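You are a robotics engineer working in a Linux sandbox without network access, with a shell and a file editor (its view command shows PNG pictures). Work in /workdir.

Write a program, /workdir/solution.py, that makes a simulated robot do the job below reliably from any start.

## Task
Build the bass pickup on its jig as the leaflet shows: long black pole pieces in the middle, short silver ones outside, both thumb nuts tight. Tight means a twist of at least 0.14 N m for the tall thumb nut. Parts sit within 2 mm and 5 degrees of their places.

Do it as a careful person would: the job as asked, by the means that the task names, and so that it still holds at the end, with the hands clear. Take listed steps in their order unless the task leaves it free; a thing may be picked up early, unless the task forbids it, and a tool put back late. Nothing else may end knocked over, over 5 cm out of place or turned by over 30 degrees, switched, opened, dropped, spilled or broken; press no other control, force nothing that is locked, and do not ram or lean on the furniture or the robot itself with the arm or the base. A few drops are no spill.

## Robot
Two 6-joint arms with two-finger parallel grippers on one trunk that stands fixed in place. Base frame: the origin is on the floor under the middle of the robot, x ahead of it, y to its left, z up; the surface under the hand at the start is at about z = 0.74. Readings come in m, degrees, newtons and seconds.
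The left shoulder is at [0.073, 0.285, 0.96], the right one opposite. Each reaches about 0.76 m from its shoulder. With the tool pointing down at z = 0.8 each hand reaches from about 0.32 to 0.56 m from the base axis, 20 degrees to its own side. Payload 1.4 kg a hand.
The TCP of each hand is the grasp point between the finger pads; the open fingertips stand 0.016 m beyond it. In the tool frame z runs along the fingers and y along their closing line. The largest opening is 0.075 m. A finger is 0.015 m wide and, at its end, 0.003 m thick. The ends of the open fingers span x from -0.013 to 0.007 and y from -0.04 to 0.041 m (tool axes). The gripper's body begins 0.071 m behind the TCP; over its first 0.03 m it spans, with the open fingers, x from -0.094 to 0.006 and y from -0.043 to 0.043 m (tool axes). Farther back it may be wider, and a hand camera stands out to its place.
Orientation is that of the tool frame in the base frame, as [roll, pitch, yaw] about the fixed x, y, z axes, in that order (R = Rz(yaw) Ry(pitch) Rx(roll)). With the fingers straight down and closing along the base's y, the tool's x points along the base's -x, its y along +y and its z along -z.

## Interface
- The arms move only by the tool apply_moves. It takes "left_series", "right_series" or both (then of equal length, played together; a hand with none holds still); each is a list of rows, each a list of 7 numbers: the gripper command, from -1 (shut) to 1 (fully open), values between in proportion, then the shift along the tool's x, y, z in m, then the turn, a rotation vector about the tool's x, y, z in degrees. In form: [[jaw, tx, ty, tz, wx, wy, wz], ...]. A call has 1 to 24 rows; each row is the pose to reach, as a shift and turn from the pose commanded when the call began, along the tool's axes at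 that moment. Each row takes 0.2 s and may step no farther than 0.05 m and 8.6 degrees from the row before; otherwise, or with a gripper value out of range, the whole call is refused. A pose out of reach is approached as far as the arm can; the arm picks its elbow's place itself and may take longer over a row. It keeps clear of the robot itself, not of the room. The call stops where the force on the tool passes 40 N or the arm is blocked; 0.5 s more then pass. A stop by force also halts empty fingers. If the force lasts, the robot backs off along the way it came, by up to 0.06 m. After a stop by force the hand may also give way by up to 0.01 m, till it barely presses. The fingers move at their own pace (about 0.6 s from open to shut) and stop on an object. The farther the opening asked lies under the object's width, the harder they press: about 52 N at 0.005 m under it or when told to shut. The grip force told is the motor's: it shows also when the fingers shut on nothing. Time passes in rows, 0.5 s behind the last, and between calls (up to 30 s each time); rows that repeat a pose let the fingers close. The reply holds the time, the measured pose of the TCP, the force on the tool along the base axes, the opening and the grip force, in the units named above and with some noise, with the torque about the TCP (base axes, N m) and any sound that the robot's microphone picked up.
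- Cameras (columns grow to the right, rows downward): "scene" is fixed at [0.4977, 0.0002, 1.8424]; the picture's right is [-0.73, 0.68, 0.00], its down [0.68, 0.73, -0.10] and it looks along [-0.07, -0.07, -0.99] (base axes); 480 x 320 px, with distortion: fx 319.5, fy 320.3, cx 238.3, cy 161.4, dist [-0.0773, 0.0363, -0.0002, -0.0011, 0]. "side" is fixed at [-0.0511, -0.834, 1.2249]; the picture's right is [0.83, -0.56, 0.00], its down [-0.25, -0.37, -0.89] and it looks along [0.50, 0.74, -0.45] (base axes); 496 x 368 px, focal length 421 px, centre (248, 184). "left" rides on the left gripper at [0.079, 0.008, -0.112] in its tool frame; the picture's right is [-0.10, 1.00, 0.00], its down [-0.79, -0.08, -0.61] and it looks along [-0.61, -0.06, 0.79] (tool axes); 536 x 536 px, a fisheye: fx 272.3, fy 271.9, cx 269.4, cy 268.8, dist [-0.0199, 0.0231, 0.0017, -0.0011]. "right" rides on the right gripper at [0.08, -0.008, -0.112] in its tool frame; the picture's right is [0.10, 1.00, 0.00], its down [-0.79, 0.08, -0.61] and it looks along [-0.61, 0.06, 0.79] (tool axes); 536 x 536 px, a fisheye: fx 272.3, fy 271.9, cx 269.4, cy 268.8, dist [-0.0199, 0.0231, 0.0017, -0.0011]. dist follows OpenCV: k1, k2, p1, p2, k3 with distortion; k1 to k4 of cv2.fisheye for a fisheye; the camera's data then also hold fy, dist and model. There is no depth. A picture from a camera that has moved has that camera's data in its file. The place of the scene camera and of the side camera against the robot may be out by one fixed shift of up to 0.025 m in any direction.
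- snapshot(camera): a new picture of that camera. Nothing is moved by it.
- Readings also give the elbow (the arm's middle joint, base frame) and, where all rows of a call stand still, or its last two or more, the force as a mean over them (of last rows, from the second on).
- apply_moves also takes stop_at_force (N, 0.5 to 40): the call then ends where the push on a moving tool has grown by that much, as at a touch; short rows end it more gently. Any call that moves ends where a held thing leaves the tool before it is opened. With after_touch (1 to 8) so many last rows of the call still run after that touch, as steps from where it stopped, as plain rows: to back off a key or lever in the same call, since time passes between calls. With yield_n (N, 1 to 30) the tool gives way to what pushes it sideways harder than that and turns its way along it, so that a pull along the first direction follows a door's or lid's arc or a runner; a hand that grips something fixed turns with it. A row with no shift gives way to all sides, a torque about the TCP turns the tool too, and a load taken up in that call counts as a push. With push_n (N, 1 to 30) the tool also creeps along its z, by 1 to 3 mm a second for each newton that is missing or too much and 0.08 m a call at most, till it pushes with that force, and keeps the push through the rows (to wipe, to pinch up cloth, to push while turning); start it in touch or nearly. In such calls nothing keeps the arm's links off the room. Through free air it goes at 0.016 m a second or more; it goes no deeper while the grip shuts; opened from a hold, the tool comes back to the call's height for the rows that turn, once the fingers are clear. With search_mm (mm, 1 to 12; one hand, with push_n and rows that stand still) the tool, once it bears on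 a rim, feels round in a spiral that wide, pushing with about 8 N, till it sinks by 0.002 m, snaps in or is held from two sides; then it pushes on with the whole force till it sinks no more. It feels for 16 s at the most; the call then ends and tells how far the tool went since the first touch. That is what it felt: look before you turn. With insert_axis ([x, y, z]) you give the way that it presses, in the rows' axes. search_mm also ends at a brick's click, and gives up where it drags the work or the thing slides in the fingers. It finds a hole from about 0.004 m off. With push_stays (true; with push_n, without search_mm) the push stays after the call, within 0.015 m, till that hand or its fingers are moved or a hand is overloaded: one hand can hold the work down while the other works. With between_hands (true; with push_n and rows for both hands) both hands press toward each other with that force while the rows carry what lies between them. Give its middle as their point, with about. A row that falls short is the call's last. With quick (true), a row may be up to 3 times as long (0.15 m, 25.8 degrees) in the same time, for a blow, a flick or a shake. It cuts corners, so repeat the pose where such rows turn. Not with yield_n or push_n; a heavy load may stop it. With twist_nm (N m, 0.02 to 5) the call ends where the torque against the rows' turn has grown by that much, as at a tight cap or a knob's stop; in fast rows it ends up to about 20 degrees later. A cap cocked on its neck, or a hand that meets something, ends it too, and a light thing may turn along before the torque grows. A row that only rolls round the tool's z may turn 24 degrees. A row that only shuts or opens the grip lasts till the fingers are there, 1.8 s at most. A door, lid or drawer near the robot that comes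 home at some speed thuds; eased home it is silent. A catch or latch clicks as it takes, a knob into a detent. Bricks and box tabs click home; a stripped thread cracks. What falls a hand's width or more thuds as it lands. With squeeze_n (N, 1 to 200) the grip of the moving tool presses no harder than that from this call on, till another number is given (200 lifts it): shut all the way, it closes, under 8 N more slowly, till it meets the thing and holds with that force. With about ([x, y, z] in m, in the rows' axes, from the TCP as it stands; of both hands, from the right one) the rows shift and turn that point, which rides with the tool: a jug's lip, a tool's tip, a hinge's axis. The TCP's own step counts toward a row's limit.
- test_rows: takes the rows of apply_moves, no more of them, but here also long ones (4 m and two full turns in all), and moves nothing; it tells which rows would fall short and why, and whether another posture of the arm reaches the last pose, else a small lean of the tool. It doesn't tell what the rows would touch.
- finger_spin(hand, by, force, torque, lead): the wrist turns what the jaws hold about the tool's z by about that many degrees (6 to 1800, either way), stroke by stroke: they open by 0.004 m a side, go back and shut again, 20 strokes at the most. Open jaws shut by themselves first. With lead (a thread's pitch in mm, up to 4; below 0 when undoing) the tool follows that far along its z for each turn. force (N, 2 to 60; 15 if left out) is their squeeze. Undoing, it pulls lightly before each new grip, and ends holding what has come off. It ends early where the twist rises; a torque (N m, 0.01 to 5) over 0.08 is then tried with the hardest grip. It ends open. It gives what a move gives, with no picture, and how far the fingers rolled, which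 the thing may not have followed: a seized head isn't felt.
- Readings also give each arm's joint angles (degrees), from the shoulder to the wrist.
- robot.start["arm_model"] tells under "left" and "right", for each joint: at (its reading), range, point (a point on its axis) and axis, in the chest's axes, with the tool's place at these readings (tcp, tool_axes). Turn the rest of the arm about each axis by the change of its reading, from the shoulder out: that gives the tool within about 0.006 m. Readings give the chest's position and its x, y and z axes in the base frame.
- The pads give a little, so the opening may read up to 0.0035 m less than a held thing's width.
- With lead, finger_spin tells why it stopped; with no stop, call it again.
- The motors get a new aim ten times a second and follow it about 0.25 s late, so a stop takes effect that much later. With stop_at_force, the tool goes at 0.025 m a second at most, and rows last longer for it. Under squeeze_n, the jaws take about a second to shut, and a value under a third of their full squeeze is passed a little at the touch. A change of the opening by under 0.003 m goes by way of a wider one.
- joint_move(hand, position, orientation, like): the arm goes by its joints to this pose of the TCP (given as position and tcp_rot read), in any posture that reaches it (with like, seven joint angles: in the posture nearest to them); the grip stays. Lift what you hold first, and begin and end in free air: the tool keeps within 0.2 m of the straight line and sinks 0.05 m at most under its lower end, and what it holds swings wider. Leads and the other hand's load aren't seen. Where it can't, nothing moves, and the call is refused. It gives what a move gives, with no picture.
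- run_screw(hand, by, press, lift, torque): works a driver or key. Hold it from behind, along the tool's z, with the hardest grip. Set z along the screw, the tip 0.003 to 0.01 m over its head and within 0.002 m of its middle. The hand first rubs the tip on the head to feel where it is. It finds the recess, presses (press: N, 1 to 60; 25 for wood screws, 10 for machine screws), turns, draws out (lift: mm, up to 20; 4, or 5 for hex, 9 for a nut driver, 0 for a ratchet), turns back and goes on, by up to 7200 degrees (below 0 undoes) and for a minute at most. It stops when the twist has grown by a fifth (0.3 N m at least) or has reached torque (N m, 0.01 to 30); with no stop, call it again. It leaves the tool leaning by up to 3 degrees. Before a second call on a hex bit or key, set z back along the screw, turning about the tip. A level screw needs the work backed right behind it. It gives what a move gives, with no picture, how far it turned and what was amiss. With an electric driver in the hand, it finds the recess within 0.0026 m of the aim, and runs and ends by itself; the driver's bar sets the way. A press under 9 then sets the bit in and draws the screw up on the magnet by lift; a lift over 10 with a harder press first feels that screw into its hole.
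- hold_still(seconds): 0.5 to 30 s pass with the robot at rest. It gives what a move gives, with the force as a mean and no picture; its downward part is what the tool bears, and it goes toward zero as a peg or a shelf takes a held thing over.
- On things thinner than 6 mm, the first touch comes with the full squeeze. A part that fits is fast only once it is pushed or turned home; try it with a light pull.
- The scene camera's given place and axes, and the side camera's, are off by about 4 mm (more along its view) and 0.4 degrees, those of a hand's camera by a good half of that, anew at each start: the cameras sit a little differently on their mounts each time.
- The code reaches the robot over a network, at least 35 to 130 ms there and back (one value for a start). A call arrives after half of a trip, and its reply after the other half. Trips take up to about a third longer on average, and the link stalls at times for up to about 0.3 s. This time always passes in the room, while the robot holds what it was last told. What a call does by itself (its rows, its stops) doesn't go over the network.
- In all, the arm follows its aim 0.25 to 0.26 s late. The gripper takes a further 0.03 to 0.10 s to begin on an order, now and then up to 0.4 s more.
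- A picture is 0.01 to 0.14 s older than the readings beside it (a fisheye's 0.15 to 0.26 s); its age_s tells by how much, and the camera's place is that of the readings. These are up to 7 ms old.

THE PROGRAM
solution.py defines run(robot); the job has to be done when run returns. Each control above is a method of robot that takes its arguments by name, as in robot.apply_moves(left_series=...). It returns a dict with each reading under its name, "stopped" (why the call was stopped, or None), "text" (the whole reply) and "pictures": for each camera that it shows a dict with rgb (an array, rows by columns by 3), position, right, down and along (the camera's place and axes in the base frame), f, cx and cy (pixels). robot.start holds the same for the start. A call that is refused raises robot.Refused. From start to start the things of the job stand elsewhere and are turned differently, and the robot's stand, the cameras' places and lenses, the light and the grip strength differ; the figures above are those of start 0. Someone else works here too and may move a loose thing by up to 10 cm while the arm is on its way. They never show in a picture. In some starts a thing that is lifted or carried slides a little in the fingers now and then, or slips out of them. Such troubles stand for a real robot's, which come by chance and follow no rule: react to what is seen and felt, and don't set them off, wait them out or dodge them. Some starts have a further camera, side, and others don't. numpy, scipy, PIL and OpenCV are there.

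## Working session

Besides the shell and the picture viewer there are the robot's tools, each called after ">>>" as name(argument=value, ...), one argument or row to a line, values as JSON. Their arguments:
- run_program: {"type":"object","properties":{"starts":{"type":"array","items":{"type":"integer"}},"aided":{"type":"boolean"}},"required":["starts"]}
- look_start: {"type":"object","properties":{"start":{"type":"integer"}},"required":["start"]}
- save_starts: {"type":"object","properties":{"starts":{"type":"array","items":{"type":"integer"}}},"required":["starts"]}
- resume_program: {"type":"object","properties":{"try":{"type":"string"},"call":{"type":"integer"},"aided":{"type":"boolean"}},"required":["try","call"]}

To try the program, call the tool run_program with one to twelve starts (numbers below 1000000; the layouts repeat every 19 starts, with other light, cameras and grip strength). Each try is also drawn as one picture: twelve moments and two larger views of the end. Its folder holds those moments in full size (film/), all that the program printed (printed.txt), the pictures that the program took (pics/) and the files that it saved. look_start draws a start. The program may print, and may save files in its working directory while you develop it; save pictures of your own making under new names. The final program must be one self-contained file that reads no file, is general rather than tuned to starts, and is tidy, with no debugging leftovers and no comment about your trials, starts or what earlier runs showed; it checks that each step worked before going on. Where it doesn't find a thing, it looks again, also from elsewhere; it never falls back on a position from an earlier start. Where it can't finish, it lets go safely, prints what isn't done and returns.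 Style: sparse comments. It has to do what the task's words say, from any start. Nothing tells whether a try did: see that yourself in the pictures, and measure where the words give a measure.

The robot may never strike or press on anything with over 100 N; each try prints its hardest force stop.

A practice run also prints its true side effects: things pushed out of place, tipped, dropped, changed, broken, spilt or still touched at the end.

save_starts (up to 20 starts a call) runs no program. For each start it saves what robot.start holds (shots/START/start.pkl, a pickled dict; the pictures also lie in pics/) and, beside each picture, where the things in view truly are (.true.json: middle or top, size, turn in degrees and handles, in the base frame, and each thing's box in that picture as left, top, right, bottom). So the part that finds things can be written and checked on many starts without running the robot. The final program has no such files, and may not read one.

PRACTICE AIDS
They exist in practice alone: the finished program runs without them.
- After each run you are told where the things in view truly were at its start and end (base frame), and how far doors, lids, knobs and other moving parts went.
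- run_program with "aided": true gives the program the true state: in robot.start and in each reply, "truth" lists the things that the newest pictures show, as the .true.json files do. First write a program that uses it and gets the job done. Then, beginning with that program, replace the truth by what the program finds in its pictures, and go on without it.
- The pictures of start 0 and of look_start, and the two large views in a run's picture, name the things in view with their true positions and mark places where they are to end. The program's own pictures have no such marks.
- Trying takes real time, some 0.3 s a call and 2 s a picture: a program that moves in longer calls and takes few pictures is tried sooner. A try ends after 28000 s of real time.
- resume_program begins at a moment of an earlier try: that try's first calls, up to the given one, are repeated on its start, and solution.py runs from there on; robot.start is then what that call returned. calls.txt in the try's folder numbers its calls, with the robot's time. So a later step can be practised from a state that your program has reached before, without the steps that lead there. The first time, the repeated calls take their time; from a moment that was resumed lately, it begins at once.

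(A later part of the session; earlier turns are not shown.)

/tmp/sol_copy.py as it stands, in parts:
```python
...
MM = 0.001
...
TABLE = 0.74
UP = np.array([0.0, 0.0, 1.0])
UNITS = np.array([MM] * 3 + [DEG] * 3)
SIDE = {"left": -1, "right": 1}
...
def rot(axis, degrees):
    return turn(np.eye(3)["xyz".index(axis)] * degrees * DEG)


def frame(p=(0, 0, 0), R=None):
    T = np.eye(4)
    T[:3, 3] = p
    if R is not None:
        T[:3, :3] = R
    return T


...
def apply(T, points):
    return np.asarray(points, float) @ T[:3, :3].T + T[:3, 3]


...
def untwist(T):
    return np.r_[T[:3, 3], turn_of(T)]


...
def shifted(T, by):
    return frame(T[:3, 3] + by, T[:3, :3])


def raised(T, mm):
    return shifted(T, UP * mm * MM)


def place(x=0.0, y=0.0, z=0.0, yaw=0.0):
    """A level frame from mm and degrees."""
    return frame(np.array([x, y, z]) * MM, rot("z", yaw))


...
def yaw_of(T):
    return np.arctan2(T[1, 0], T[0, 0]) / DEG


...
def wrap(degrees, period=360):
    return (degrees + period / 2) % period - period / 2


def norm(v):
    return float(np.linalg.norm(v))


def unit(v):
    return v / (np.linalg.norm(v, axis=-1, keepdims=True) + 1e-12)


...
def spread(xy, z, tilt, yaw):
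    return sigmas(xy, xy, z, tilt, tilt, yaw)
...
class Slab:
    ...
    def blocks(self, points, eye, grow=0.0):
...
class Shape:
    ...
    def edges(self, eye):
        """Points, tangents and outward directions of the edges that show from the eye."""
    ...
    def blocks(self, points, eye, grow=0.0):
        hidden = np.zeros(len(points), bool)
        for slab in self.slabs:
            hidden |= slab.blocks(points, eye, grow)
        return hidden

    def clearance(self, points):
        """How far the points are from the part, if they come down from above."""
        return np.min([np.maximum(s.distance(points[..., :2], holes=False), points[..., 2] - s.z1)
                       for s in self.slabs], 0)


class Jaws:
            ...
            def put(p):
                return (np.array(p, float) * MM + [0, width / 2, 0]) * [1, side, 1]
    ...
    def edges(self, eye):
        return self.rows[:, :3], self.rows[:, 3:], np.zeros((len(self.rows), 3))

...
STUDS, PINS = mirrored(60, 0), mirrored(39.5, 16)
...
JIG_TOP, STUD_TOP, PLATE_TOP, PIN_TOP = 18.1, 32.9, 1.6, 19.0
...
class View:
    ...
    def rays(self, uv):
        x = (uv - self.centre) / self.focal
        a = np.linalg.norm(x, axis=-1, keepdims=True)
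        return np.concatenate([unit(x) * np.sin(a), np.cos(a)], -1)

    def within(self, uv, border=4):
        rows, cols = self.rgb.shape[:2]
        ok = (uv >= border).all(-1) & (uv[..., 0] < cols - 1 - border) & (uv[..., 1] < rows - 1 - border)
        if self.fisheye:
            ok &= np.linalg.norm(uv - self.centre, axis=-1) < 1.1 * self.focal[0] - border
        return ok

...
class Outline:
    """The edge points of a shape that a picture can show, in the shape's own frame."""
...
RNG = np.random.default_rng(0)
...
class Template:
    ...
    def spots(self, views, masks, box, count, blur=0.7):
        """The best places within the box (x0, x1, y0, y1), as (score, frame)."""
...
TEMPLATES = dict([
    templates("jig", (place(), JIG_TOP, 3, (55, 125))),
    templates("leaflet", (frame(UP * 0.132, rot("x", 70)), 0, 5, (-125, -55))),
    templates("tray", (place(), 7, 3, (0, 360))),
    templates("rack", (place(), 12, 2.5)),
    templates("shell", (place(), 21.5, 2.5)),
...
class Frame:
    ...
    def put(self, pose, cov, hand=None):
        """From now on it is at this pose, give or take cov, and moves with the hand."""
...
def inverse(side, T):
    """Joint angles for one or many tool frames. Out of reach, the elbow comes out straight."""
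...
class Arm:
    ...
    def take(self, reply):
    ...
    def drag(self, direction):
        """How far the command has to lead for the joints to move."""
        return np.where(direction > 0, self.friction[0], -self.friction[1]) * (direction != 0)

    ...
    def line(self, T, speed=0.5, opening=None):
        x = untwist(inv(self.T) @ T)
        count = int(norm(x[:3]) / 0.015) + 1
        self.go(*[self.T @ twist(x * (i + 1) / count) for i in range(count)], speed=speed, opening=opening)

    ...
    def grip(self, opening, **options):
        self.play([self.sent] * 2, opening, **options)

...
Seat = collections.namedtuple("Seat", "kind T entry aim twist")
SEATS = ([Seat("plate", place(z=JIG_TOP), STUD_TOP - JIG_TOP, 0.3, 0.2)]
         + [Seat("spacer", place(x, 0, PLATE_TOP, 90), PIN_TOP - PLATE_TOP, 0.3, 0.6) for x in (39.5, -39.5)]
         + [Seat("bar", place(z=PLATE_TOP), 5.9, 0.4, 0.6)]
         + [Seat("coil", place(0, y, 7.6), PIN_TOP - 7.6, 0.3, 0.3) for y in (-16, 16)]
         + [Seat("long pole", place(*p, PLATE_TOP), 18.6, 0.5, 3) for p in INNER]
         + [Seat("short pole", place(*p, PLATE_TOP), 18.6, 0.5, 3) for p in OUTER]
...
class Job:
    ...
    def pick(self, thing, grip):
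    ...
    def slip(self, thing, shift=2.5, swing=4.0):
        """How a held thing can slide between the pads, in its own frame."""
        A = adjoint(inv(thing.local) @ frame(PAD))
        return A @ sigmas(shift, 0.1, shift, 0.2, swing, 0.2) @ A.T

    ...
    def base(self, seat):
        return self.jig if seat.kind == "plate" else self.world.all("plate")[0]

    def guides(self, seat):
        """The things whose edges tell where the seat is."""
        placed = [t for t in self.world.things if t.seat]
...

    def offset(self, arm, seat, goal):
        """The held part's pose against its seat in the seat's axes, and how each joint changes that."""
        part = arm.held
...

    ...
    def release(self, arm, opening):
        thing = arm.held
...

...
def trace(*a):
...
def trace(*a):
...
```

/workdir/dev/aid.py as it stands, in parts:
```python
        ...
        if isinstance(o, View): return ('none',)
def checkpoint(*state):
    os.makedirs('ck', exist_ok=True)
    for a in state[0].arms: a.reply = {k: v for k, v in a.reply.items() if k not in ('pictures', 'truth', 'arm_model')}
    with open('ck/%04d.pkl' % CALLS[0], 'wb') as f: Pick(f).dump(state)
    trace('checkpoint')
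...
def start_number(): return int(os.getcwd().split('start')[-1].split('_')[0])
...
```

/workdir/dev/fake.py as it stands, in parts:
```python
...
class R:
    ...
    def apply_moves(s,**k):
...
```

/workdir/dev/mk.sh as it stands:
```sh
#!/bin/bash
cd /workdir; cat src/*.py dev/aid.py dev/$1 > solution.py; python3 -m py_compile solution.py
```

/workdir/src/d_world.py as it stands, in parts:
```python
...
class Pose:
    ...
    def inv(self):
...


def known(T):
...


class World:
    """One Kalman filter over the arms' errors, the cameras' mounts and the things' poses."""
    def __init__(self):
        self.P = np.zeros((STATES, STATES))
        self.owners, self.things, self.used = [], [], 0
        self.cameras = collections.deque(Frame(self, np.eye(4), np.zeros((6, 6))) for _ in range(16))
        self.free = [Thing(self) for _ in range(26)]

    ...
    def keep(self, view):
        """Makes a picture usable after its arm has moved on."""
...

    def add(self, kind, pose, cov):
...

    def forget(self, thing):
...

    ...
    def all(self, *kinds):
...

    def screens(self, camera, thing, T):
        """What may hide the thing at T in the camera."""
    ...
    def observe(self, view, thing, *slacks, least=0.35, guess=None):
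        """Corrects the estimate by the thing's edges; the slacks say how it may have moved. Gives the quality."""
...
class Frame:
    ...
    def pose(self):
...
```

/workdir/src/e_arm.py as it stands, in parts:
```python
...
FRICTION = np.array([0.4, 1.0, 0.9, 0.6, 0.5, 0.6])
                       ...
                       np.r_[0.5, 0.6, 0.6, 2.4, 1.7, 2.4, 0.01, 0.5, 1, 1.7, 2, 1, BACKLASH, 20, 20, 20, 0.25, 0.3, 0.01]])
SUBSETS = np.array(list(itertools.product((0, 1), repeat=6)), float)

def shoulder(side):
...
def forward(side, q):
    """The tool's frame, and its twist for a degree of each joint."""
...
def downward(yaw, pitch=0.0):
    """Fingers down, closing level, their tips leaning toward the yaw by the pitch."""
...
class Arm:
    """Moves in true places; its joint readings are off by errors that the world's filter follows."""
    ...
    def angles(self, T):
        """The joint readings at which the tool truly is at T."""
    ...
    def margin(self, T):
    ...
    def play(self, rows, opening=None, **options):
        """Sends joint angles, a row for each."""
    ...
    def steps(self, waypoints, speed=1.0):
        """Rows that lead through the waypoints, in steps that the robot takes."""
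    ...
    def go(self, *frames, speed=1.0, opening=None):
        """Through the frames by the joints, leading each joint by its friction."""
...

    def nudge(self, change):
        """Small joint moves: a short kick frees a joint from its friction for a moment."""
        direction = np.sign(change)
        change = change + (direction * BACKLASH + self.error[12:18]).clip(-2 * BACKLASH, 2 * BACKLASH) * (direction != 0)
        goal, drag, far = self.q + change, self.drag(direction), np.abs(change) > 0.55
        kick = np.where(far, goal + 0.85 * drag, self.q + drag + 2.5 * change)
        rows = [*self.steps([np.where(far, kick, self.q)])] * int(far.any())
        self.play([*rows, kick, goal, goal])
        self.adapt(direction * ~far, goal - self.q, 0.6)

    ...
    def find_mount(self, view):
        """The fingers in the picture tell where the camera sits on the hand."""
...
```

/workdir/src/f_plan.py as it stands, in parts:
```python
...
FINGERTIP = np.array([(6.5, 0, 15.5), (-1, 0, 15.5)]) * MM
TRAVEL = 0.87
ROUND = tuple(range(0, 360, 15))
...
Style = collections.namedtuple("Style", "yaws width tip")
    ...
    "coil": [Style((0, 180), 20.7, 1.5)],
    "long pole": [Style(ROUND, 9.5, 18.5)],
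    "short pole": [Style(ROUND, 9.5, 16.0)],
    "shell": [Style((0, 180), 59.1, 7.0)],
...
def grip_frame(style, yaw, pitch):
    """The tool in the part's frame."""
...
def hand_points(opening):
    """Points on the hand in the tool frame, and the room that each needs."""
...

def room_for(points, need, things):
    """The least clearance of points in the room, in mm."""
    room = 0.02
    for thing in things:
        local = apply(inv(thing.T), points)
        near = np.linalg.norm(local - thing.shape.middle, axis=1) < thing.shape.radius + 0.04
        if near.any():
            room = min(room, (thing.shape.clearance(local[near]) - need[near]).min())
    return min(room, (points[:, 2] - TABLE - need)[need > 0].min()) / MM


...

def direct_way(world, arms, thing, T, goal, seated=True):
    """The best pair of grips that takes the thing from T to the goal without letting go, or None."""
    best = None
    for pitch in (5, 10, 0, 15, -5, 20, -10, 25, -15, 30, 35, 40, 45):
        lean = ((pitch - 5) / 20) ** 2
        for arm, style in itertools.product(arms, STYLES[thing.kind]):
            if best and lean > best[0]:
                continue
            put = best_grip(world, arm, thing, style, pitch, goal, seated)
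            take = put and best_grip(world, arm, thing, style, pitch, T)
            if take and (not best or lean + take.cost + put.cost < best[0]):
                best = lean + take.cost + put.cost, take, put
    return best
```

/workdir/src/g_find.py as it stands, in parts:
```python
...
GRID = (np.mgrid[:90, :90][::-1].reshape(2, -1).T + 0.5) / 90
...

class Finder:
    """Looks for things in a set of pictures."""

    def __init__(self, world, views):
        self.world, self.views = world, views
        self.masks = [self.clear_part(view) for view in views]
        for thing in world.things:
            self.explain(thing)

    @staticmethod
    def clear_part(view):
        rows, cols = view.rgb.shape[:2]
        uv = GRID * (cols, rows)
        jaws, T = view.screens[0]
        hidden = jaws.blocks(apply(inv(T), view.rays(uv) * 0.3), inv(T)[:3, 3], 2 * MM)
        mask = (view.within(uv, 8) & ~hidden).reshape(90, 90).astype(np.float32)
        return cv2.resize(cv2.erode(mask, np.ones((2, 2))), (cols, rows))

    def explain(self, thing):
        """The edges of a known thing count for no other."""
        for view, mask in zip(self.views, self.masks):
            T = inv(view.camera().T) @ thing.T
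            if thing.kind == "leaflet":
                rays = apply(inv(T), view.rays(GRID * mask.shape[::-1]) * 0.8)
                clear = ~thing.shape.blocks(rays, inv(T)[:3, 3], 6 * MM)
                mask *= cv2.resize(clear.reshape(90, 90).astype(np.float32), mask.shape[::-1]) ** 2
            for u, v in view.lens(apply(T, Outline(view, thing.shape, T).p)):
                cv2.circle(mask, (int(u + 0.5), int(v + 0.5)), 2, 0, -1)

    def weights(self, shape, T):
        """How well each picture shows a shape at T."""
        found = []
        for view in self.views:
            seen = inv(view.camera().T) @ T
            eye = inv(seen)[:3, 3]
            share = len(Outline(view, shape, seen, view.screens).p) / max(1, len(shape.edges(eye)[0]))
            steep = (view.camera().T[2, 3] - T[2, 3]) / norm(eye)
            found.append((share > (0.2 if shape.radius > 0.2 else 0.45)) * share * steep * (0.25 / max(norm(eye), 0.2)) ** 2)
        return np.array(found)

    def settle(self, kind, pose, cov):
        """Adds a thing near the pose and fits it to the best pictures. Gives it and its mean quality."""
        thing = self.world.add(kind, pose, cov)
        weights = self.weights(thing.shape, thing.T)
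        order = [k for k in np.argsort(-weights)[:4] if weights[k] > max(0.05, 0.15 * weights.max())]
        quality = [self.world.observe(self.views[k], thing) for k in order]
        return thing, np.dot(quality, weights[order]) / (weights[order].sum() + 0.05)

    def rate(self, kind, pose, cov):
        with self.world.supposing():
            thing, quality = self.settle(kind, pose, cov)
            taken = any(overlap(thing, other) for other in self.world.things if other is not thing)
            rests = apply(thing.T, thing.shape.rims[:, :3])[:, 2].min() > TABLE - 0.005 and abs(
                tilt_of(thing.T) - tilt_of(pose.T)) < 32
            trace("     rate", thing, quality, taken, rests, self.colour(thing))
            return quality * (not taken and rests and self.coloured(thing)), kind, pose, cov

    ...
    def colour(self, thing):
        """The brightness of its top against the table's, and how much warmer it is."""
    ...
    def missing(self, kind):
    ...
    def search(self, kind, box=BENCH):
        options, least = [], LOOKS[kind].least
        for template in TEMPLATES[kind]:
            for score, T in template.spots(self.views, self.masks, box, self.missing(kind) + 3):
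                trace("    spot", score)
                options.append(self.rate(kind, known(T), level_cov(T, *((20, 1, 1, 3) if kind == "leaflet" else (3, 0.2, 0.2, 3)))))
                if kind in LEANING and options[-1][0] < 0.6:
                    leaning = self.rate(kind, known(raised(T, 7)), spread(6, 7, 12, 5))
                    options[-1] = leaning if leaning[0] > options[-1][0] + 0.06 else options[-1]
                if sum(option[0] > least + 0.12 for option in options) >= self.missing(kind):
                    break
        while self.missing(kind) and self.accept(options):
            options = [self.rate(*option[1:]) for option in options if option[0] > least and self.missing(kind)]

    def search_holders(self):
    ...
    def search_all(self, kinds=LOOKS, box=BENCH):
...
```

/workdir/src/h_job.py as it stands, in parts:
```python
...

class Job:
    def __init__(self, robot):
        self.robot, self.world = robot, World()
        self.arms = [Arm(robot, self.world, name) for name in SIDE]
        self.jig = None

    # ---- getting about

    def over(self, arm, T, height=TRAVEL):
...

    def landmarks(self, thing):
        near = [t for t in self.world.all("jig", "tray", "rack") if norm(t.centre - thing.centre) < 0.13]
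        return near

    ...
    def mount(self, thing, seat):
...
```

```bash
cd /workdir; python3 - <<'E'
p='src/g_find.py';s=open(p).read()
s=s.replace('''        self.world, self.views = world, views
''','''        self.world, self.views, self.doubts = world, views, []
''')
s=s.replace('''            options = [self.rate(*option[1:]) for option in options if option[0] > least and self.missing(kind)]
''','''            options = [self.rate(*option[1:]) if option[0] > least else option for option in options if self.missing(kind)]
        self.doubts += [(quality, kind, pose.T[:3, 3]) for quality, kind, pose, _ in options if quality > 0.2]
''')
s=s.replace('''            trace("     rate", thing, quality, taken, rests, self.colour(thing))
''','')
s=s.replace('''                trace("    spot", score)
''','')
s=s.replace('''            rests = apply(''','''            taken |= any(kind == k and norm(thing.centre - p) < 0.015 for k, p in self.world.refuted)
            rests = apply(''')
open(p,'w').write(s)
p='src/d_world.py';s=open(p).read()
s=s.replace("self.owners, self.things, self.used = [], [], 0","self.owners, self.things, self.refuted, self.used = [], [], [], 0")
open(p,'w').write(s)
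p='src/e_arm.py';s=open(p).read()
s=s.replace('''SUBSETS =''','''SHAKE = np.outer([3, -2.6, 2.3, -2, 1.7, -1.4, 1.1, -0.8, 0], FRICTION * [1, 1, -1, 1, 1, 1])
SUBSETS =''')
s=s.replace('''    def nudge(self, change):''','''    def shake(self, q):
        """A fading shake leaves each joint at its command, in the middle of its friction."""
        self.play([*self.steps([q], 0.5), *(q + SHAKE)])

    def nudge(self, change):''')
open(p,'w').write(s)

p='src/h_job.py';s=open(p).read()
i=s.index('class Job:');j=s.index('    def landmarks')
s=s[:i]+'''# Where the hands' cameras look at first, for the left hand: the spot (None for the jig), yaw, pitch and distance.
JIG_AREA = (0.33, 0.67, -0.22, 0.27)
TOUR = [(None, -85, 0, 0.24), (None, 25, 0, 0.25), ((0.64, 0.22), 0, 15, 0.30), ((0.55, 0.5), 30, 0, 0.31),
        ((0.30, 0.36), 20, -20, 0.32), ((0.29, 0.1), -50, -20, 0.31)]


class Failure(Exception):
    pass


class Job:
    def __init__(self, robot):
        self.robot, self.world = robot, World()
        self.arms = [Arm(robot, self.world, name) for name in SIDE]
        self.jig, self.doubts = None, []

    # ---- getting about

    def over(self, arm, T, height=TRAVEL):
        """A frame above T that the arm reaches, clear of the leaflet."""
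        T = shifted(T, UP * max(0, height - T[2, 3]))
        inward = unit((shoulder(arm.side) - T[:3, 3]) * [1, 1, 0])
        for _ in range(30):
            if arm.margin(T) > 1 and self.before_leaflet(T):
                break
            T = shifted(T, inward * 0.005)
        return T

    def before_leaflet(self, T):
        return all(leaflet.shape.clearance(apply(inv(leaflet.T) @ T, OPEN_HAND)).min() > 0.025
                   for leaflet in self.world.all("leaflet"))

    def travel(self, arm, T, opening=None):
        """Up, across and down to T, once the other hand is out of the way."""
        for other in self.arms:
            if other is not arm and norm(other.T[:3, 3] - self.rest(other)[:3, 3]) > 0.05:
                self.park(other)
        self.cross(arm, T, opening)

    def cross(self, arm, T, opening=None):
        start, end = self.over(arm, arm.T), self.over(arm, T)
        between = [arm.base @ forward(arm.side, q)[0] for q in np.linspace(arm.angles(start), arm.angles(end), 8)[1:-1]]
        arm.go(start, *[self.over(arm, U) for U in between], end, T, opening=opening)

    def rest(self, arm):
        return frame((0.2, -0.5 * arm.side, 0.95), downward(-50 * arm.side))

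    def park(self, arm):
        self.cross(arm, self.rest(arm))

    # ---- seeing

    def aimed(self, arm, point, yaw, pitch, distance, off=0.4):
        """The tool's frame that has the point in the free part of its camera's picture."""
        R = downward(yaw, pitch)
        return frame(point - R @ (arm.mount.local[:3, 3] + distance * np.array([-np.sin(off), 0, np.cos(off)])), R)

    def view_from(self, arm, spot, yaw, pitch, distance):
        for lean in range(pitch, 60, 3):
            T = self.aimed(arm, np.array([*spot[:2], TABLE]), yaw, lean, distance)
            if arm.margin(T) > 6:
                break
        self.travel(arm, T)
        return arm.view()

    def view_of(self, point, distance, earlier=(), arms=None):
        """The steepest picture of the point that a hand can take, from another side than the earlier ones."""
        options = []
        for arm in arms or self.arms:
            toward = yaw_of(frame(R=np.outer(point - shoulder(arm.side), np.ones(3))))
            for swing, pitch, off in itertools.product(range(-100, 101, 25), range(-20, 61, 10), (0.1, 0.35)):
                T = self.aimed(arm, point, toward + swing, pitch, distance, off)
                if T[2, 3] > TRAVEL - 0.02 and arm.margin(T) > 6:
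                    ray = unit(apply(T, arm.mount.local[:3, 3]) - point)
                    alike = sum(max(0, 0.5 - norm(ray - unit(v.camera().T[:3, 3] - point))) for v in earlier)
                    options.append((2 * (1 - ray[2]) + alike + np.abs(arm.angles(T) - arm.q).max() / 800, arm, T))
        for _, arm, T in sorted(options, key=lambda option: option[0]):
            if self.before_leaflet(T):
                self.travel(arm, T)
                return self.world.keep(self.with_landmarks(arm.view()))
        return self.view_of(point, distance + 0.04, earlier, arms) if distance < 0.5 else None

    def with_landmarks(self, view):
        if self.jig and clearness(view, self.jig.shape, self.jig.T) > 0.12:
            self.world.observe(view, self.jig, least=0.45)
        return view

    def look(self, arm, *things):
        view = arm.view()
        return view, [self.world.observe(view, thing) for thing in things]

    def find_jig(self, arm):
        for yaw, distance in ((25, 0.36), (60, 0.33), (0, 0.33)):
            view = self.view_from(arm, (0.47, -0.05 * arm.side), yaw * arm.side, 0, distance)
            for _, T in TEMPLATES["jig"][0].spots([view], [clear_part(view)], JIG_AREA, 2, 1.5):
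                jig = self.jig or self.world.add("jig", known(T), spread(40, 0.3, 0.05, 8))
                if self.world.observe(view, jig, least=0.45, guess=inv(view.camera().T) @ T) > 0.45:
                    self.jig = jig
                    return view
                if not self.jig:
                    self.world.forget(jig)
        raise Failure("the jig is not to be seen")

    def survey(self):
        for arm in self.arms:
            found = arm.find_mount(arm.view(self.robot.start["pictures"][arm.name]))
            self.park(arm)
            found = found or arm.find_mount(arm.view())
        views = []
        for arm in self.arms:
            views.append(self.world.keep(self.find_jig(arm)))
            for spot, yaw, pitch, distance in TOUR:
                spot = np.array(spot) * [1, -arm.side] if spot else self.jig.centre
                view = self.view_from(arm, spot, -yaw * arm.side, pitch, distance)
                views.append(self.world.keep(self.with_landmarks(view)))
        finder = Finder(self.world, views)
        finder.search_all()
        self.doubts = finder.doubts

'''+s[j:]
s=s.replace('''            found = arm.find_mount(arm.view(self.robot.start["pictures"][arm.name]))
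            self.park(arm)
            found = found or arm.find_mount(arm.view())
''','''            arm.mounted = arm.find_mount(arm.view(self.robot.start["pictures"][arm.name]))
        for arm in self.arms[::-1]:
            self.park(arm)
            arm.mounted = arm.mounted or arm.find_mount(arm.view())
''')
open(p,'w').write(s)

p='src/g_find.py';s=open(p).read()
i=s.index('    @staticmethod');j=s.index('    def explain')
s=s[:i]+s[j:]
i=s.index('    def weights');j=s.index('    def settle')
s=s[:i]+'''    def weights(self, shape, T):
        return np.array([clearness(view, shape, T) for view in self.views])

'''+s[j:]
s=s.replace('self.clear_part(view)','clear_part(view)')
s=s.replace('''class Finder:''','''def clear_part(view):
    """A mask of the picture without the hand."""
    rows, cols = view.rgb.shape[:2]
    uv = GRID * (cols, rows)
    jaws, T = view.screens[0]
    hidden = jaws.blocks(apply(inv(T), view.rays(uv) * 0.3), inv(T)[:3, 3], 2 * MM)
    mask = (view.within(uv, 8) & ~hidden).reshape(90, 90).astype(np.float32)
    return cv2.resize(cv2.erode(mask, np.ones((2, 2))), (cols, rows))


def clearness(view, shape, T):
    """How well the picture shows a shape at T."""
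    seen = inv(view.camera().T) @ T
    eye = inv(seen)[:3, 3]
    share = len(Outline(view, shape, seen, view.screens).p) / max(1, len(shape.edges(eye)[0]))
    steep = (view.camera().T[2, 3] - T[2, 3]) / norm(eye)
    return (share > (0.2 if shape.radius > 0.2 else 0.45)) * share * steep * (0.25 / max(norm(eye), 0.2)) ** 2


class Finder:''')
open(p,'w').write(s)

p='src/f_plan.py';s=open(p).read()
s=s.replace('TRAVEL = 0.87','TRAVEL = 0.845')
s=s.replace('''def room_for(''','''OPEN_HAND = hand_points(75)[0]


def room_for(''')
open(p,'w').write(s)
E
grep -n "pole" runs/011_start6/dbg.txt | tail -5; tail -12 runs/011_start6/dbg.txt | cut -c1-200; python3 tab.py | cut -c1-420
```

```text
277: 326 NO WAY long pole
279: 326 NO WAY short pole
281: 326 NO WAY short pole
283: 326 NO WAY short pole
285: 326 NO WAY short pole
 462    see right jig:0.64(1.3,0.1) plate:0.60(0.2,0.0) coil:0.40(0.0,0.0) coil:0.78(0.0,0.0) shell:0.67(0.0,0.0)
 462 aim [ 0.45 -0.51  1.91  1.56  1.2  -0.28] [-2.45  2.73  0.43 -1.42 -1.34  1.41]
 464    see right jig:0.61(0.5,0.0) plate:0.62(0.2,0.0) coil:0.35(0.0,0.0) coil:0.73(0.0,0.0) shell:0.68(0.0,0.0)
 464 aim [ 0.39  0.24  1.99  1.8   1.19 -0.08] [-2.31  0.65  0.38 -1.65 -1.31  0.38]
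 466 tap [ 0.79 -0.17 16.13  1.64  1.11 -0.06] -2.47
 467    see right jig:0.61(0.4,0.1) plate:0.59(0.2,0.0) coil:0.37(0.0,0.0) coil:0.90(0.0,0.0) shell:0.69(0.0,0.0)
 467 tapped [ 0.56 -0.26 16.01  1.68  1.11  0.01] -2.59
 468 down [-0.43  0.89  1.39  0.55  0.07  0.04]
 472    see right jig:0.56(0.8,0.1) plate:0.48(0.1,0.0) coil:0.46(0.0,0.0) coil:0.00(0.0,0.0) shell:0.68(0.0,0.0)
 472    see right jig:0.62(1.2,0.1) plate:0.69(0.1,0.0) coil:0.19(0.0,0.0) coil:0.26(0.0,0.0) shell:0.75(0.4,0.1)
 472 seated shell 0.75 [ 0.07 -0.33  0.04 -0.03 -0.06 -0.02]
 472 cpu 150.84 real 1469.92
start 0 scene [4.9770e-01 2.0000e-04 1.8424e+00] 319.5 ['scene', 'right', 'left', 'side'] [0.2721, -0.0004, 0.9945] [0.2839, -0.3446, 1.024] [-0.0001, -0.0, 0.9599] 272.3 (536, 536, 3)
    ferrite bar        [0.607, -0.028, 0.743] -126.0 0 0.74 
    maple spacer       [0.462, 0.18, 0.757] 3.0 0 0.754 
    maple spacer       [0.466, 0.116, 0.757] 3.0 0 0.754 
    pickup base plate  [0.33, -0.014, 0.757] 71.0 7 0.739 
    pickup coil        [0.328, 0.077, 0.746] -64.0 0 0.74 
    pickup coil        [0.464, 0.296, 0.746] -90.0 0 0.74 
    pickup shell       [0.69, -0.354, 0.751] 54.0 0 0.74 
    short pole piece   [0.405, -0.171, 0.752] -15.0 0 0.74 
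    tall thumb nut     [0.423, -0.515, 0.754] -147.0 0 0.74 
start 1 scene [0.0811 0.3584 2.0914] 396.2 ['scene', 'right', 'left', 'side'] [0.3066, 0.1291, 0.9682] [0.246, -0.4824, 0.9663] [-0.0, 0.0001, 0.9599] 272.3 (536, 536, 3)
    ferrite bar        [0.653, 0.276, 0.743] 135.0 0 0.74 
    maple spacer       [0.404, 0.136, 0.757] 0.0 0 0.754 
    maple spacer       [0.404, 0.201, 0.757] 0.0 0 0.754 
    pickup base plate  [0.419, 0.369, 0.749] -103.0 0 0.74 
    pickup coil        [0.53, 0.326, 0.746] -48.0 0 0.74 
    pickup coil        [0.573, 0.041, 0.746] 85.0 0 0.74 
    pickup shell       [0.251, -0.178, 0.751] -138.0 0 0.74 
    tall thumb nut     [0.533, -0.316, 0.754] -18.0 0 0.74 
start 2 scene [ 0.4407 -0.2167  1.8156] 315.5 ['scene', 'right', 'left', 'side'] [0.2704, 0.0439, 0.9685] [0.2832, -0.1764, 1.0074] [-0.0002, 0.0, 0.9599] 272.3 (536, 536, 3)
    ferrite bar        [0.387, 0.016, 0.743] 153.0 0 0.74 
    maple spacer       [0.483, 0.126, 0.757] -9.0 0 0.754 
    maple spacer       [0.494, 0.19, 0.757] -9.0 0 0.754 
    pickup base plate  [0.36, 0.251, 0.759] -98.0 17 0.739 
    pickup coil        [0.34, 0.265, 0.746] -105.0 0 0.74 
    pickup coil        [0.484, 0.31, 0.746] 23.0 0 0.74 
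    pickup shell       [0.611, -0.241, 0.751] -45.0 0 0.74 
    tall thumb nut     [0.46, -0.397, 0.754] -59.0 0 0.74 
start 3 scene [ 0.1679 -0.048   1.8431] 358.8 ['scene', 'right', 'left', 'side'] [0.3028, 0.1383, 0.9683] [0.2792, -0.4402, 0.9999] [0.0001, -0.0002, 0.96] 272.3 (536, 536, 3)
    ferrite bar        [0.566, 0.537, 0.743] -127.0 0 0.74 
    maple spacer       [0.535, 0.34, 0.757] -2.0 0 0.754 
    maple spacer       [0.537, 0.405, 0.757] -2.0 0 0.754 
    pickup base plate  [0.433, 0.447, 0.749] 55.0 0 0.74 
    pickup coil        [0.416, 0.12, 0.746] -8.0 0 0.74 
    pickup coil        [0.662, 0.195, 0.746] 62.0 0 0.74 
    pickup shell       [0.641, 0.03, 0.751] 93.0 0 0.74 
    tall thumb nut     [0.509, -0.225, 0.754] -174.0 0 0.74 
start 4 scene [0.5453 0.1686 1.7387] 320.4 ['scene', 'right', 'left', 'side'] [0.2711, 0.0419, 0.9682] [0.3146, -0.2373, 1.0258] [0.0, -0.0, 0.96] 272.3 (536, 536, 3)
    ferrite bar        [0.325, -0.111, 0.743] 38.0 0 0.74 
    maple spacer       [0.437, 0.142, 0.757] 0.0 0 0.754 
    maple spacer       [0.437, 0.207, 0.757] 0.0 0 0.754 
    pickup base plate  [0.559, -0.023, 0.749] 48.0 0 0.74 
    pickup coil        [0.353, 0.247, 0.746] 63.0 0 0.74 
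    pickup coil        [0.618, 0.246, 0.746] 83.0 0 0.74 
    pickup parts board [0.5, 0.175, 0.747] -90.0 0 0.74 
    pickup shell       [0.317, 0.009, 0.751] -100.0 0 0.74 
    pole piece rack    [0.563, -0.204, 0.746] -66.0 0 0.74 
    tall thumb nut     [0.405, -0.4, 0.754] -66.0 0 0.74 
    tall thumb nut     [0.45, -0.349, 0.754] -12.0 0 0.74 
start 5 scene [ 0.6996 -0.0323  1.8731] 398.7 ['scene', 'right', 'left', 'side'] [0.3096, 0.1226, 0.9681] [0.2837, -0.1755, 1.0176] [-0.0, -0.0, 0.9601] 272.3 (536, 536, 3)
    ferrite bar        [0.556, -0.078, 0.743] -175.0 0 0.74 
    long pole piece    [0.373, -0.052, 0.754] -10.0 0 0.74 
    maple spacer       [0.344, 0.166, 0.757] 10.0 0 0.754 
    maple spacer       [0.356, 0.102, 0.757] 10.0 0 0.754 
    pickup base plate  [0.443, 0.399, 0.749] 52.0 0 0.74 
    pickup coil        [0.294, 0.345, 0.746] 105.0 0 0.74 
    pickup coil        [0.553, 0.192, 0.746] 71.0 0 0.74 
    pickup shell       [0.59, -0.433, 0.751] -78.0 0 0.74 
    tall thumb nut     [0.604, -0.28, 0.754] 31.0 0 0.74 
start 6 scene [0.6569 0.0641 1.7833] 366.1 ['scene', 'right', 'left', 'side'] [0.3169, 0.2344, 0.9669] [0.2644, -0.0707, 0.9676] [0.0001, -0.0001, 0.96] 272.3 (536, 536, 3)
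    ferrite bar        [0.351, 0.084, 0.743] 75.0 0 0.74 
    maple spacer       [0.451, 0.329, 0.757] 6.0 0 0.754 
    maple spacer       [0.457, 0.264, 0.757] 6.0 0 0.754 
    pickup base plate  [0.337, 0.252, 0.749] -39.0 0 0.74 
    pickup coil        [0.516, 0.427, 0.746] 151.0 0 0.74 
    pickup coil        [0.643, 0.476, 0.746] 22.0 0 0.74 
    pickup shell       [0.537, -0.174, 0.751] -122.0 0 0.74 
    tall thumb nut     [0.291, -0.205, 0.754] -128.0 0 0.74 
start 7 scene [0.4589 0.3618 2.2169] 398.9 ['scene', 'right', 'left', 'side'] [0.2865, 0.2703, 0.9948] [0.2692, -0.0422, 0.9688] [-0.0001, 0.0001, 0.96] 272.3 (536, 536, 3)
    ferrite bar        [0.316, 0.37, 0.743] -7.0 0 0.74 
    maple spacer       [0.433, 0.351, 0.757] 2.0 0 0.754 
    maple spacer       [0.436, 0.286, 0.757] 2.0 0 0.754 
    pickup base plate  [0.587, 0.491, 0.749] -24.0 0 0.74 
    pickup coil        [0.212, 0.325, 0.746] -7.0 0 0.74 
    pickup coil        [0.718, 0.471, 0.746] 9.0 0 0.74 
    pickup shell       [0.348, -0.206, 0.751] -92.0 0 0.74 
    tall thumb nut     [0.415, -0.268, 0.754] 121.0 0 0.74 
start 8 scene [0.0127 0.2664 2.0697] 398.9 ['scene', 'right', 'left', 'side'] [0.2944, 0.4097, 0.964] [0.3003, -0.2511, 1.017] [0.0001, -0.0, 0.9602] 272.3 (536, 536, 3)
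    ferrite bar        [0.621, 0.228, 0.757] 144.0 15 0.746 
    long pole piece    [0.675, -0.022, 0.754] -24.0 0 0.74 
    maple spacer       [0.529, 0.227, 0.757] 2.0 0 0.754 
    maple spacer       [0.531, 0.162, 0.757] 2.0 0 0.754 
    pickup base plate  [0.311, 0.167, 0.749] 93.0 0 0.74 
    pickup coil        [0.343, 0.096, 0.746] 39.0 0 0.74 
    pickup coil        [0.74, 0.236, 0.746] 84.0 0 0.74 
    pickup shell       [0.395, -0.105, 0.751] -179.0 0 0.74 
    tall thumb nut     [0.623, -0.305, 0.754] 143.0 0 0.74 
start 9 scene [0.096  0.0714 2.1656] 398.9 ['scene', 'right', 'left', 'side'] [0.3101, 0.2455, 1.0223] [0.2902, -0.4224, 0.9669] [-0.0001, 0.0, 0.9598] 272.3 (536, 536, 3)
    ferrite bar        [0.426, 0.195, 0.743] 7.0 0 0.74 
    long pole piece    [0.525, -0.196, 0.754] 33.0 0 0.74 
    maple spacer       [0.508, 0.281, 0.757] 11.0 0 0.754 
    maple spacer       [0.521, 0.217, 0.757] 11.0 0 0.754 
    pickup base plate  [0.459, 0.443, 0.749] -77.0 0 0.74 
    pickup coil        [0.324, 0.416, 0.746] -94.0 0 0.74 
    pickup coil        [0.366, 0.093, 0.746] -148.0 0 0.74 
    pickup shell       [0.612, -0.053, 0.751] 69.0 0 0.74 
    tall thumb nut     [0.346, -0.222, 0.754] -65.0 0 0.74 
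start 10 scene [ 0.6951 -0.1625  1.7149] 341.6 ['scene', 'right', 'left', 'side'] [0.2733, 0.0127, 0.9689] [0.3426, -0.2401, 0.9679] [-0.0001, 0.0001, 0.96] 272.3 (536, 536, 3)
    ferrite bar        [0.371, 0.289, 0.743] -123.0 0 0.74 
    maple spacer       [0.515, 0.285, 0.757] 6.0 0 0.754 
    maple spacer       [0.522, 0.22, 0.757] 6.0 0 0.754 
    pickup base plate  [0.368, -0.003, 0.762] 148.0 0 0.753 
    pickup coil        [0.341, -0.009, 0.747] -147.0 0 0.74 
    pickup coil        [0.639, 0.048, 0.746] 24.0 0 0.74 
    pickup shell       [0.57, -0.156, 0.751] -107.0 0 0.74 
    tall thumb nut     [0.431, -0.325, 0.754] -138.0 0 0.74 
start 11 scene [0.618  0.1509 1.8122] 313.4 ['scene', 'right', 'left', 'side'] [0.2549, 0.1035, 1.0224] [0.3447, -0.1913, 0.9681] [0.0, 0.0001, 0.96] 272.3 (536, 536, 3)
    ferrite bar        [0.65, -0.083, 0.743] -89.0 0 0.74 
    long pole piece    [0.419, 0.005, 0.754] -9.0 0 0.74 
    maple spacer       [0.594, 0.245, 0.757] 3.0 0 0.754 
    maple spacer       [0.597, 0.18, 0.757] 3.0 0 0.754 
    pickup base plate  [0.533, 0.456, 0.749] 113.0 0 0.74 
    pickup coil        [0.398, 0.168, 0.746] 78.0 0 0.74 
    pickup coil        [0.572, 0.065, 0.746] -113.0 0 0.74 
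    pickup shell       [0.602, -0.234, 0.751] -75.0 0 0.74 
    tall thumb nut     [0.42, -0.339, 0.754] 50.0 0 0.74 
start 12 scene [0.548  0.2034 1.7581] 295.2 ['scene', 'right', 'left', 'side'] [0.2644, 0.0647, 0.9686] [0.3492, -0.2997, 0.9677] [-0.0001, 0.0001, 0.96] 272.3 (536, 536, 3)
    ferrite bar        [0.333, 0.341, 0.743] -16.0 0 0.74 
    maple spacer       [0.423, 0.196, 0.757] 2.0 0 0.754 
    maple spacer       [0.425, 0.131, 0.757] 2.0 0 0.754 
    pickup base plate  [0.575, 0.326, 0.749] 100.0 0 0.74 
    pickup coil        [0.293, 0.205, 0.746] -128.0 0 0.74 
    pickup coil        [0.314, 0.028, 0.746] -101.0 0 0.74 
    pickup shell       [0.337, -0.191, 0.751] -128.0 0 0.74 
    tall thumb nut     [0.443, -0.355, 0.754] -5.0 0 0.74 
start 13 scene [0.4534 0.1631 1.8659] 283.5 ['scene', 'right', 'left', 'side'] [0.3136, 0.1104, 0.9672] [0.2623, -0.4655, 0.9655] [-0.0001, -0.0001, 0.9603] 272.3 (536, 536, 3)
    ferrite bar        [0.616, -0.017, 0.743] -9.0 0 0.74 
    maple spacer       [0.515, 0.244, 0.757] 0.0 0 0.754 
    maple spacer       [0.515, 0.309, 0.757] 0.0 0 0.754 
    pickup base plate  [0.408, 0.235, 0.749] -95.0 0 0.74 
    pickup coil        [0.382, 0.476, 0.746] -47.0 0 0.74 
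    pickup coil        [0.653, 0.389, 0.746] 156.0 0 0.74 
    pickup shell       [0.461, -0.321, 0.751] 158.0 0 0.74 
    tall thumb nut     [0.364, -0.227, 0.754] -53.0 0 0.74 
start 14 scene [0.5373 0.1518 1.8939] 343.7 ['scene', 'right', 'left', 'side'] [0.2869, 0.1707, 1.0026] [0.309, -0.1218, 0.9678] [-0.0, 0.0001, 0.9599] 272.3 (536, 536, 3)
    ferrite bar        [0.641, 0.414, 0.743] 66.0 0 0.74 
    maple spacer       [0.427, 0.308, 0.757] -19.0 0 0.754 
    maple spacer       [0.448, 0.37, 0.757] -19.0 0 0.754 
    pickup base plate  [0.404, 0.117, 0.749] -136.0 0 0.74 
    pickup coil        [0.365, 0.5, 0.746] 59.0 0 0.74 
    pickup coil        [0.492, 0.602, 0.746] -156.0 0 0.74 
    pickup shell       [0.541, -0.295, 0.751] -66.0 0 0.74 
    tall thumb nut     [0.329, -0.275, 0.754] 25.0 0 0.74 
start 15 scene [0.6823 0.0302 1.8101] 341.5 ['scene', 'right', 'left', 'side'] [0.3079, 0.127, 1.0085] [0.2992, -0.147, 0.9684] [-0.0001, 0.0001, 0.9599] 272.3 (536, 536, 3)
    ferrite bar        [0.311, 0.045, 0.743] 129.0 0 0.74 
    maple spacer       [0.492, 0.238, 0.757] 20.0 0 0.754 
    maple spacer       [0.514, 0.177, 0.757] 20.0 0 0.754 
    pickup base plate  [0.569, 0.419, 0.749] -125.0 0 0.74 
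    pickup coil        [0.382, 0.21, 0.746] 33.0 0 0.74 
    pickup coil        [0.424, 0.391, 0.746] 124.0 0 0.74 
    pickup shell       [0.585, -0.098, 0.751] -146.0 0 0.74 
    short pole piece   [0.306, -0.165, 0.745] -20.0 90 0.739 
    tall thumb nut     [0.474, -0.314, 0.754] 66.0 0 0.74 
start 16 scene [0.7443 0.1912 2.1098] 398.9 ['scene', 'right', 'left', 'side'] [0.322, 0.0933, 0.9679] [0.3319, -0.2117, 0.9894] [0.0, 0.0001, 0.96] 272.3 (536, 536, 3)
    ferrite bar        [0.336, -0.03, 0.743] -165.0 0 0.74 
    maple spacer       [0.504, 0.265, 0.757] 3.0 0 0.754 
    maple spacer       [0.507, 0.2, 0.757] 3.0 0 0.754 
    pickup base plate  [0.636, 0.289, 0.763] -85.0 21 0.741 
    pickup coil        [0.298, 0.152, 0.746] -39.0 0 0.74 
    pickup coil        [0.615, 0.369, 0.746] -19.0 0 0.74 
    pickup shell       [0.591, 0.025, 0.751] 145.0 0 0.74 
    tall thumb nut     [0.389, -0.38, 0.754] 34.0 0 0.74 
start 17 scene [ 0.7662 -0.2001  2.1036] 398.9 ['scene', 'right', 'left', 'side'] [0.2731, 0.0154, 0.9688] [0.3077, -0.2467, 1.0035] [0.0001, -0.0003, 0.96] 272.3 (536, 536, 3)
    ferrite bar        [0.559, -0.11, 0.743] 56.0 0 0.74 
    maple spacer       [0.437, 0.092, 0.757] 0.0 0 0.754 
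    maple spacer       [0.437, 0.157, 0.757] 0.0 0 0.754 
    pickup base plate  [0.599, 0.046, 0.753] -93.0 8 0.74 
    pickup coil        [0.267, 0.072, 0.746] -172.0 0 0.74 
    pickup coil        [0.412, 0.238, 0.746] -8.0 0 0.74 
    pickup shell       [0.565, -0.391, 0.751] -69.0 0 0.74 
    tall thumb nut     [0.269, -0.404, 0.754] -151.0 0 0.74 
start 18 scene [ 0.1027 -0.0559  1.864 ] 398.9 ['scene', 'right', 'left', 'side'] [0.2725, 0.0288, 0.969] [0.3316, -0.2943, 0.9677] [0.0001, 0.0001, 0.9599] 272.3 (536, 536, 3)
    ferrite bar        [0.32, -0.051, 0.743] -34.0 0 0.74 
    maple spacer       [0.372, 0.179, 0.757] 5.0 0 0.754 
    maple spacer       [0.377, 0.114, 0.757] 5.0 0 0.754 
    pickup base plate  [0.546, 0.345, 0.749] 88.0 0 0.74 
    pickup coil        [0.251, 0.13, 0.746] 3.0 0 0.74 
    pickup coil        [0.337, 0.299, 0.746] 178.0 0 0.74 
    pickup shell       [0.564, -0.228, 0.751] -51.0 0 0.74 
    tall thumb nut     [0.623, -0.504, 0.754] 137.0 0 0.74 
```

```bash
cd /workdir; python3 - <<'E'
p='src/f_plan.py';s=open(p).read()
s=s.replace('Style(ROUND, 9.5, 18.5)','Style(ROUND, 9.5, 14.5)').replace('Style(ROUND, 9.5, 16.0)','Style(ROUND, 9.5, 13.0)')
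s=s.replace('def direct_way(world, arms, thing, T, goal, seated=True):','def direct_way(world, arms, thing, T, goal, seated=True, pitches=(5, 10, 0, 15, -5, 20, -10, 25, -15, 30, 35, 40, 45)):')
s=s.replace('for pitch in (5, 10, 0, 15, -5, 20, -10, 25, -15, 30, 35, 40, 45):','for pitch in pitches:')
open(p,'w').write(s)
E
cat > dev/x3.py <<'E'
E2 = np.eye(6)[1]
def landing(job, arm, seat, goal):
    q, move, back = inverse(arm.side, inv(arm.base) @ arm.T), 0.0, inv(job.base(seat).T @ goal) @ arm.base
    rate = (arm.T[2, :3] @ arm.J[:3, 1]) / MM
    for _ in range(3):
        x = untwist(back @ forward(arm.side, q + E2 * move)[0] @ arm.held.local) / UNITS
        move -= (x[2] - seat.entry) / rate
    return move, x, rate
def see(job, arm, seat):
    view, _ = job.look(arm, *job.guides(seat))
    return job.world.observe(view, arm.held, job.slip(arm.held))
def hover(job, arm, seat, goal, shift, tries):
    command = None
    for i in range(tries):
        tool = job.base(seat).T @ goal @ place(*shift, seat.entry) @ inv(arm.held.local)
        q = inverse(arm.side, inv(arm.base) @ tool)
        rate = (arm.T[2, :3] @ arm.J[:3, 1]) / MM
        want = q + E2 * 13 / rate
        if command is None: command = arm.angles(arm.base @ forward(arm.side, want)[0])
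        else: command = command + want - inverse(arm.side, inv(arm.base) @ arm.T)
        arm.shake(command)
        if RESYNC[0]: arm.sent = command = arm.q.copy(); RESYNC[0] = False
        see(job, arm, seat)
        move, x, rate = landing(job, arm, seat, goal)
        trace('hover', i, x - np.r_[shift, seat.entry, 0, 0, 0], arm.q - command)
        if i and np.abs(x[:2] - shift).max() < 0.6: break
    return move, x, rate
RESYNC = [False]
def height(job, arm, seat, goal): 
    x = job.offset(arm, seat, goal)[0]; x[2] -= seat.entry; return x
def trial(job, arm, seat, goal, shift, method):
    move, x0, rate = hover(job, arm, seat, goal, shift, 4)
    q = arm.sent.copy(); down = q + E2 * (arm.friction[0, 1] + move + 4 / -rate)
    arm.play([*np.linspace(q + E2 * arm.friction[0, 1], down, 5)[1:], down, down])
    x1 = height(job, arm, seat, goal); see(job, arm, seat); x2 = height(job, arm, seat, goal)
    trace('TAP', seat.kind, 'land', x0[[0, 1, 3, 4, 5]], 'read %.1f' % x1[2], 'seen', x2, 'F', arm.reply[arm.name + '_force'])
    ok = x2[2] < -2.2
    if not ok and method:
        k = np.arange(22); local = arm.held.local.copy(); t0 = arm.reply['time_s']
        if method == 'b':
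            r = job.robot.apply_moves(**{arm.name + '_series': [[-1, 0, 0, 0, 0, 0, 0]] * 2}, push_n=4, search_mm=3, insert_axis=[float(v) for v in -arm.T[2, :3]])
            arm.take(r); arm.sent = arm.q.copy(); RESYNC[0] = True
        else:
            a0, a1, period = {'w': (0.7, 2.2, 5.3), 'v': (1.2, 2.6, 3.6)}[method]
            a = np.linspace(a0, a1, len(k)); w = np.zeros((len(k), 6)); ph = 2 * np.pi * k / period
            w[:, 3] = 0.9 * a * np.sin(ph); w[:, 4] = a * np.cos(ph); w[:, 5] = 0.9 * a * np.sin(ph * 0.71 + 1)
            arm.play([*(down + w), down, down])
        x1 = height(job, arm, seat, goal); see(job, arm, seat); x2 = height(job, arm, seat, goal); ok = x2[2] < -2.2
        trace('WIG', seat.kind, method, ok, 'read %.1f' % x1[2], 'seen', x2, 'slip', untwist(inv(local) @ arm.held.local) / UNITS, 't %.1f' % (arm.reply['time_s'] - t0))
    return ok
def insertion(job):
    n = 0
    for seat in SEATS[:-2]:
        drop = 7.5 if 'pole' in seat.kind else 0
        ways = [(direct_way(job.world, job.arms, t, t.T, raised(job.base(seat).T @ seat.T, drop)), t) for t in job.world.all(seat.kind) if not t.seat]
        ways = sorted([w for w in ways if w[0]], key=lambda w: w[0][0])
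        if not ways:
            trace('NO WAY', seat.kind)
            if 'pole' in seat.kind: continue
            return
        (_, take, put), thing = ways[0]; arm = take.arm
        trace('way', thing, take, put); job.pick(thing, take); trace('width', arm.width * 1e3)
        if arm.width < take.style.width * MM - 0.004: return
        goal = seat.T @ place(yaw=put.yaw - take.yaw)
        tool = lambda h: raised(job.base(seat).T @ goal, h) @ inv(thing.local)
        job.travel(arm, tool(seat.entry + 22)); see(job, arm, seat)
        count = {'plate': 6, 'spacer': 3, 'bar': 2, 'coil': 3, 'shell': 4}.get(seat.kind, 1)
        for i in range(count + 5):
            n += 1; shift = RNG.normal(size=2) * 0.7 * (i < count - 1)
            ok = trial(job, arm, seat, goal, shift, 'wvb'[(n + start_number()) % 3] if i < count - 1 else 'wv'[n % 2])
            if ok and i >= count - 1: break
            arm.line(raised(arm.T, 12 - height(job, arm, seat, goal)[2]), speed=0.2)
            if arm.width < take.style.width * MM - 0.004: trace('LOST'); return
        else: return
        arm.line(tool(drop or -2), speed=0.15); see(job, arm, seat); trace('down', job.offset(arm, seat, goal)[0])
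        job.release(arm, put.opening)
        thing.put(job.base(seat).pose @ goal, spread(0.3, 0.1, 0.1, min(seat.twist * 1.5, 1)))
        view, _ = job.look(arm, *job.guides(seat)); quality = job.world.observe(view, thing); thing.seat = seat
        trace("seated", thing.kind, quality, untwist(inv(job.base(seat).T @ goal) @ thing.T) / UNITS)
def nuts(job, variant):
    job.base = lambda seat: job.jig
    for stud in STUDS:
        seat = Seat('nut', place(*stud, JIG_TOP), STUD_TOP - JIG_TOP, .4, 3)
        ways = [(direct_way(job.world, job.arms, t, t.T, job.jig.T @ seat.T, pitches=(0,) if variant == 'a' else (12,)), t) for t in job.world.all('nut') if not t.seat]
        ways = sorted([w for w in ways if w[0]], key=lambda w: w[0][0])
        if not ways: trace('NO WAY'); continue
        (_, take, put), thing = ways[0]; arm = take.arm
        trace('way', thing, take, put); job.pick(thing, take); trace('width', arm.width * 1e3)
        goal = seat.T @ place(yaw=put.yaw - take.yaw)
        tool = lambda h: raised(job.jig.T @ goal, h) @ inv(thing.local)
        job.travel(arm, tool(seat.entry + 22)); see(job, arm, seat)
        trial(job, arm, seat, goal, np.zeros(2), None)
        def report(tag):
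            view, _ = job.look(arm, job.jig); thing.put(job.jig.pose @ goal @ place(z=h[0]), spread(1, 2, 2, 0.1)); q = job.world.observe(view, thing)
            x = untwist(inv(job.jig.T @ goal) @ thing.T) / UNITS; h[0] = x[2]
            trace(tag, q, x, 'M', arm.reply[arm.name + '_moment'], 'F', arm.reply[arm.name + '_force'], 'w', arm.width * 1e3, [t['centre'] for t in LAST['truth'] if 'nut' in t['name']], 't', arm.reply['time_s'])
        h = [seat.entry]; G = inv(thing.local)
        if variant == 'a':
            arm.held = None
            for i in range(8):
                r = job.robot.finger_spin(hand=arm.name, by=360 if i < 3 else 900, force=15, lead=1.0, torque=0.2); arm.take(r); arm.sent = arm.q.copy(); arm.opening = arm.width
                report('SPIN')
                if 'twist' in r['text'] and i > 2 and h[0] < 3: break
        else:
            arm.held = None
            toward = yaw_of(frame(R=np.outer(job.jig.T[:3, 3] - shoulder(arm.side), np.ones(3)))); now = yaw_of(arm.T) + 180
            G0 = grip_frame(take.style, 0, take.pitch)
            at = lambda yaw, dz: frame(apply(job.jig.T @ goal, UP * (h[0] + dz) * MM), rot('z', yaw)) @ G0
            for i in range(30):
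                yaws = np.linspace(wrap(now - toward) if i == 0 else 60, -60, 17)[1:] + toward
                rows = np.array([arm.angles(at(y, -2.5)) for y in yaws]); rows += arm.drag(np.sign(np.gradient(rows, axis=0)) * (np.abs(np.gradient(rows, axis=0)) > .15)) * 0.6
                z0 = arm.T[2, 3]; arm.play([*arm.steps(list(rows)), rows[-1], rows[-1]])
                trace('stroke', i, 'lag', rows[-1] - arm.q, 'dz %.1f' % ((arm.T[2, 3] - z0) * 1e3), 'M', arm.reply[arm.name + '_moment'], 'off', (inv(at(yaws[-1], 0)) @ arm.T)[:3, 3] * 1e3)
                arm.sent = arm.sent; arm.play([arm.angles(at(yaws[-1], 0))] * 2); arm.grip(0.034)
                arm.go(*[at(y + toward, 0) for y in np.linspace(-60, 60, 9)[1:]])
                if i % 3 == 2 or i == 0: report('STROKE')
                if h[0] < 0.3: break
                arm.play([arm.sent] * 6, 0.0, squeeze_n=20)
            arm.play([arm.sent] * 2, 0.04, squeeze_n=200)
        thing.seat = seat; arm.opening = 0.04; arm.line(raised(arm.T, 40), speed=.3); arm.shake(arm.sent); arm.sent = arm.q.copy()
@guarded
def run(robot):
    job = Job(robot); s = start_number(); QUIET[0] = True
    job.survey(); QUIET[0] = False; trace('surveyed', job.world.things); checkpoint(job)
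    if s < 19: insertion(job)
    else: nuts(job, 'a' if s < 38 else 'b')
E
cd dev; ./mk.sh x3.py; sed -i 's/^def checkpoint(\*state):/def checkpoint(*state):/' aid.py; python3 fake.py 6; tail -5 /tmp/fake_start6/dbg.txt
```

```text
Traceback (most recent call last):
  File "<string>", line 1591, in run
  File "<string>", line 1718, in run
  File "<string>", line 1361, in survey
  File "<string>", line 1351, in find_jig
sol.Failure: the jig is not to be seen

15.200000000000003
  File "<string>", line 1361, in survey
  File "<string>", line 1351, in find_jig
sol.Failure: the jig is not to be seen

   8 cpu 5.35 real 2.32
```

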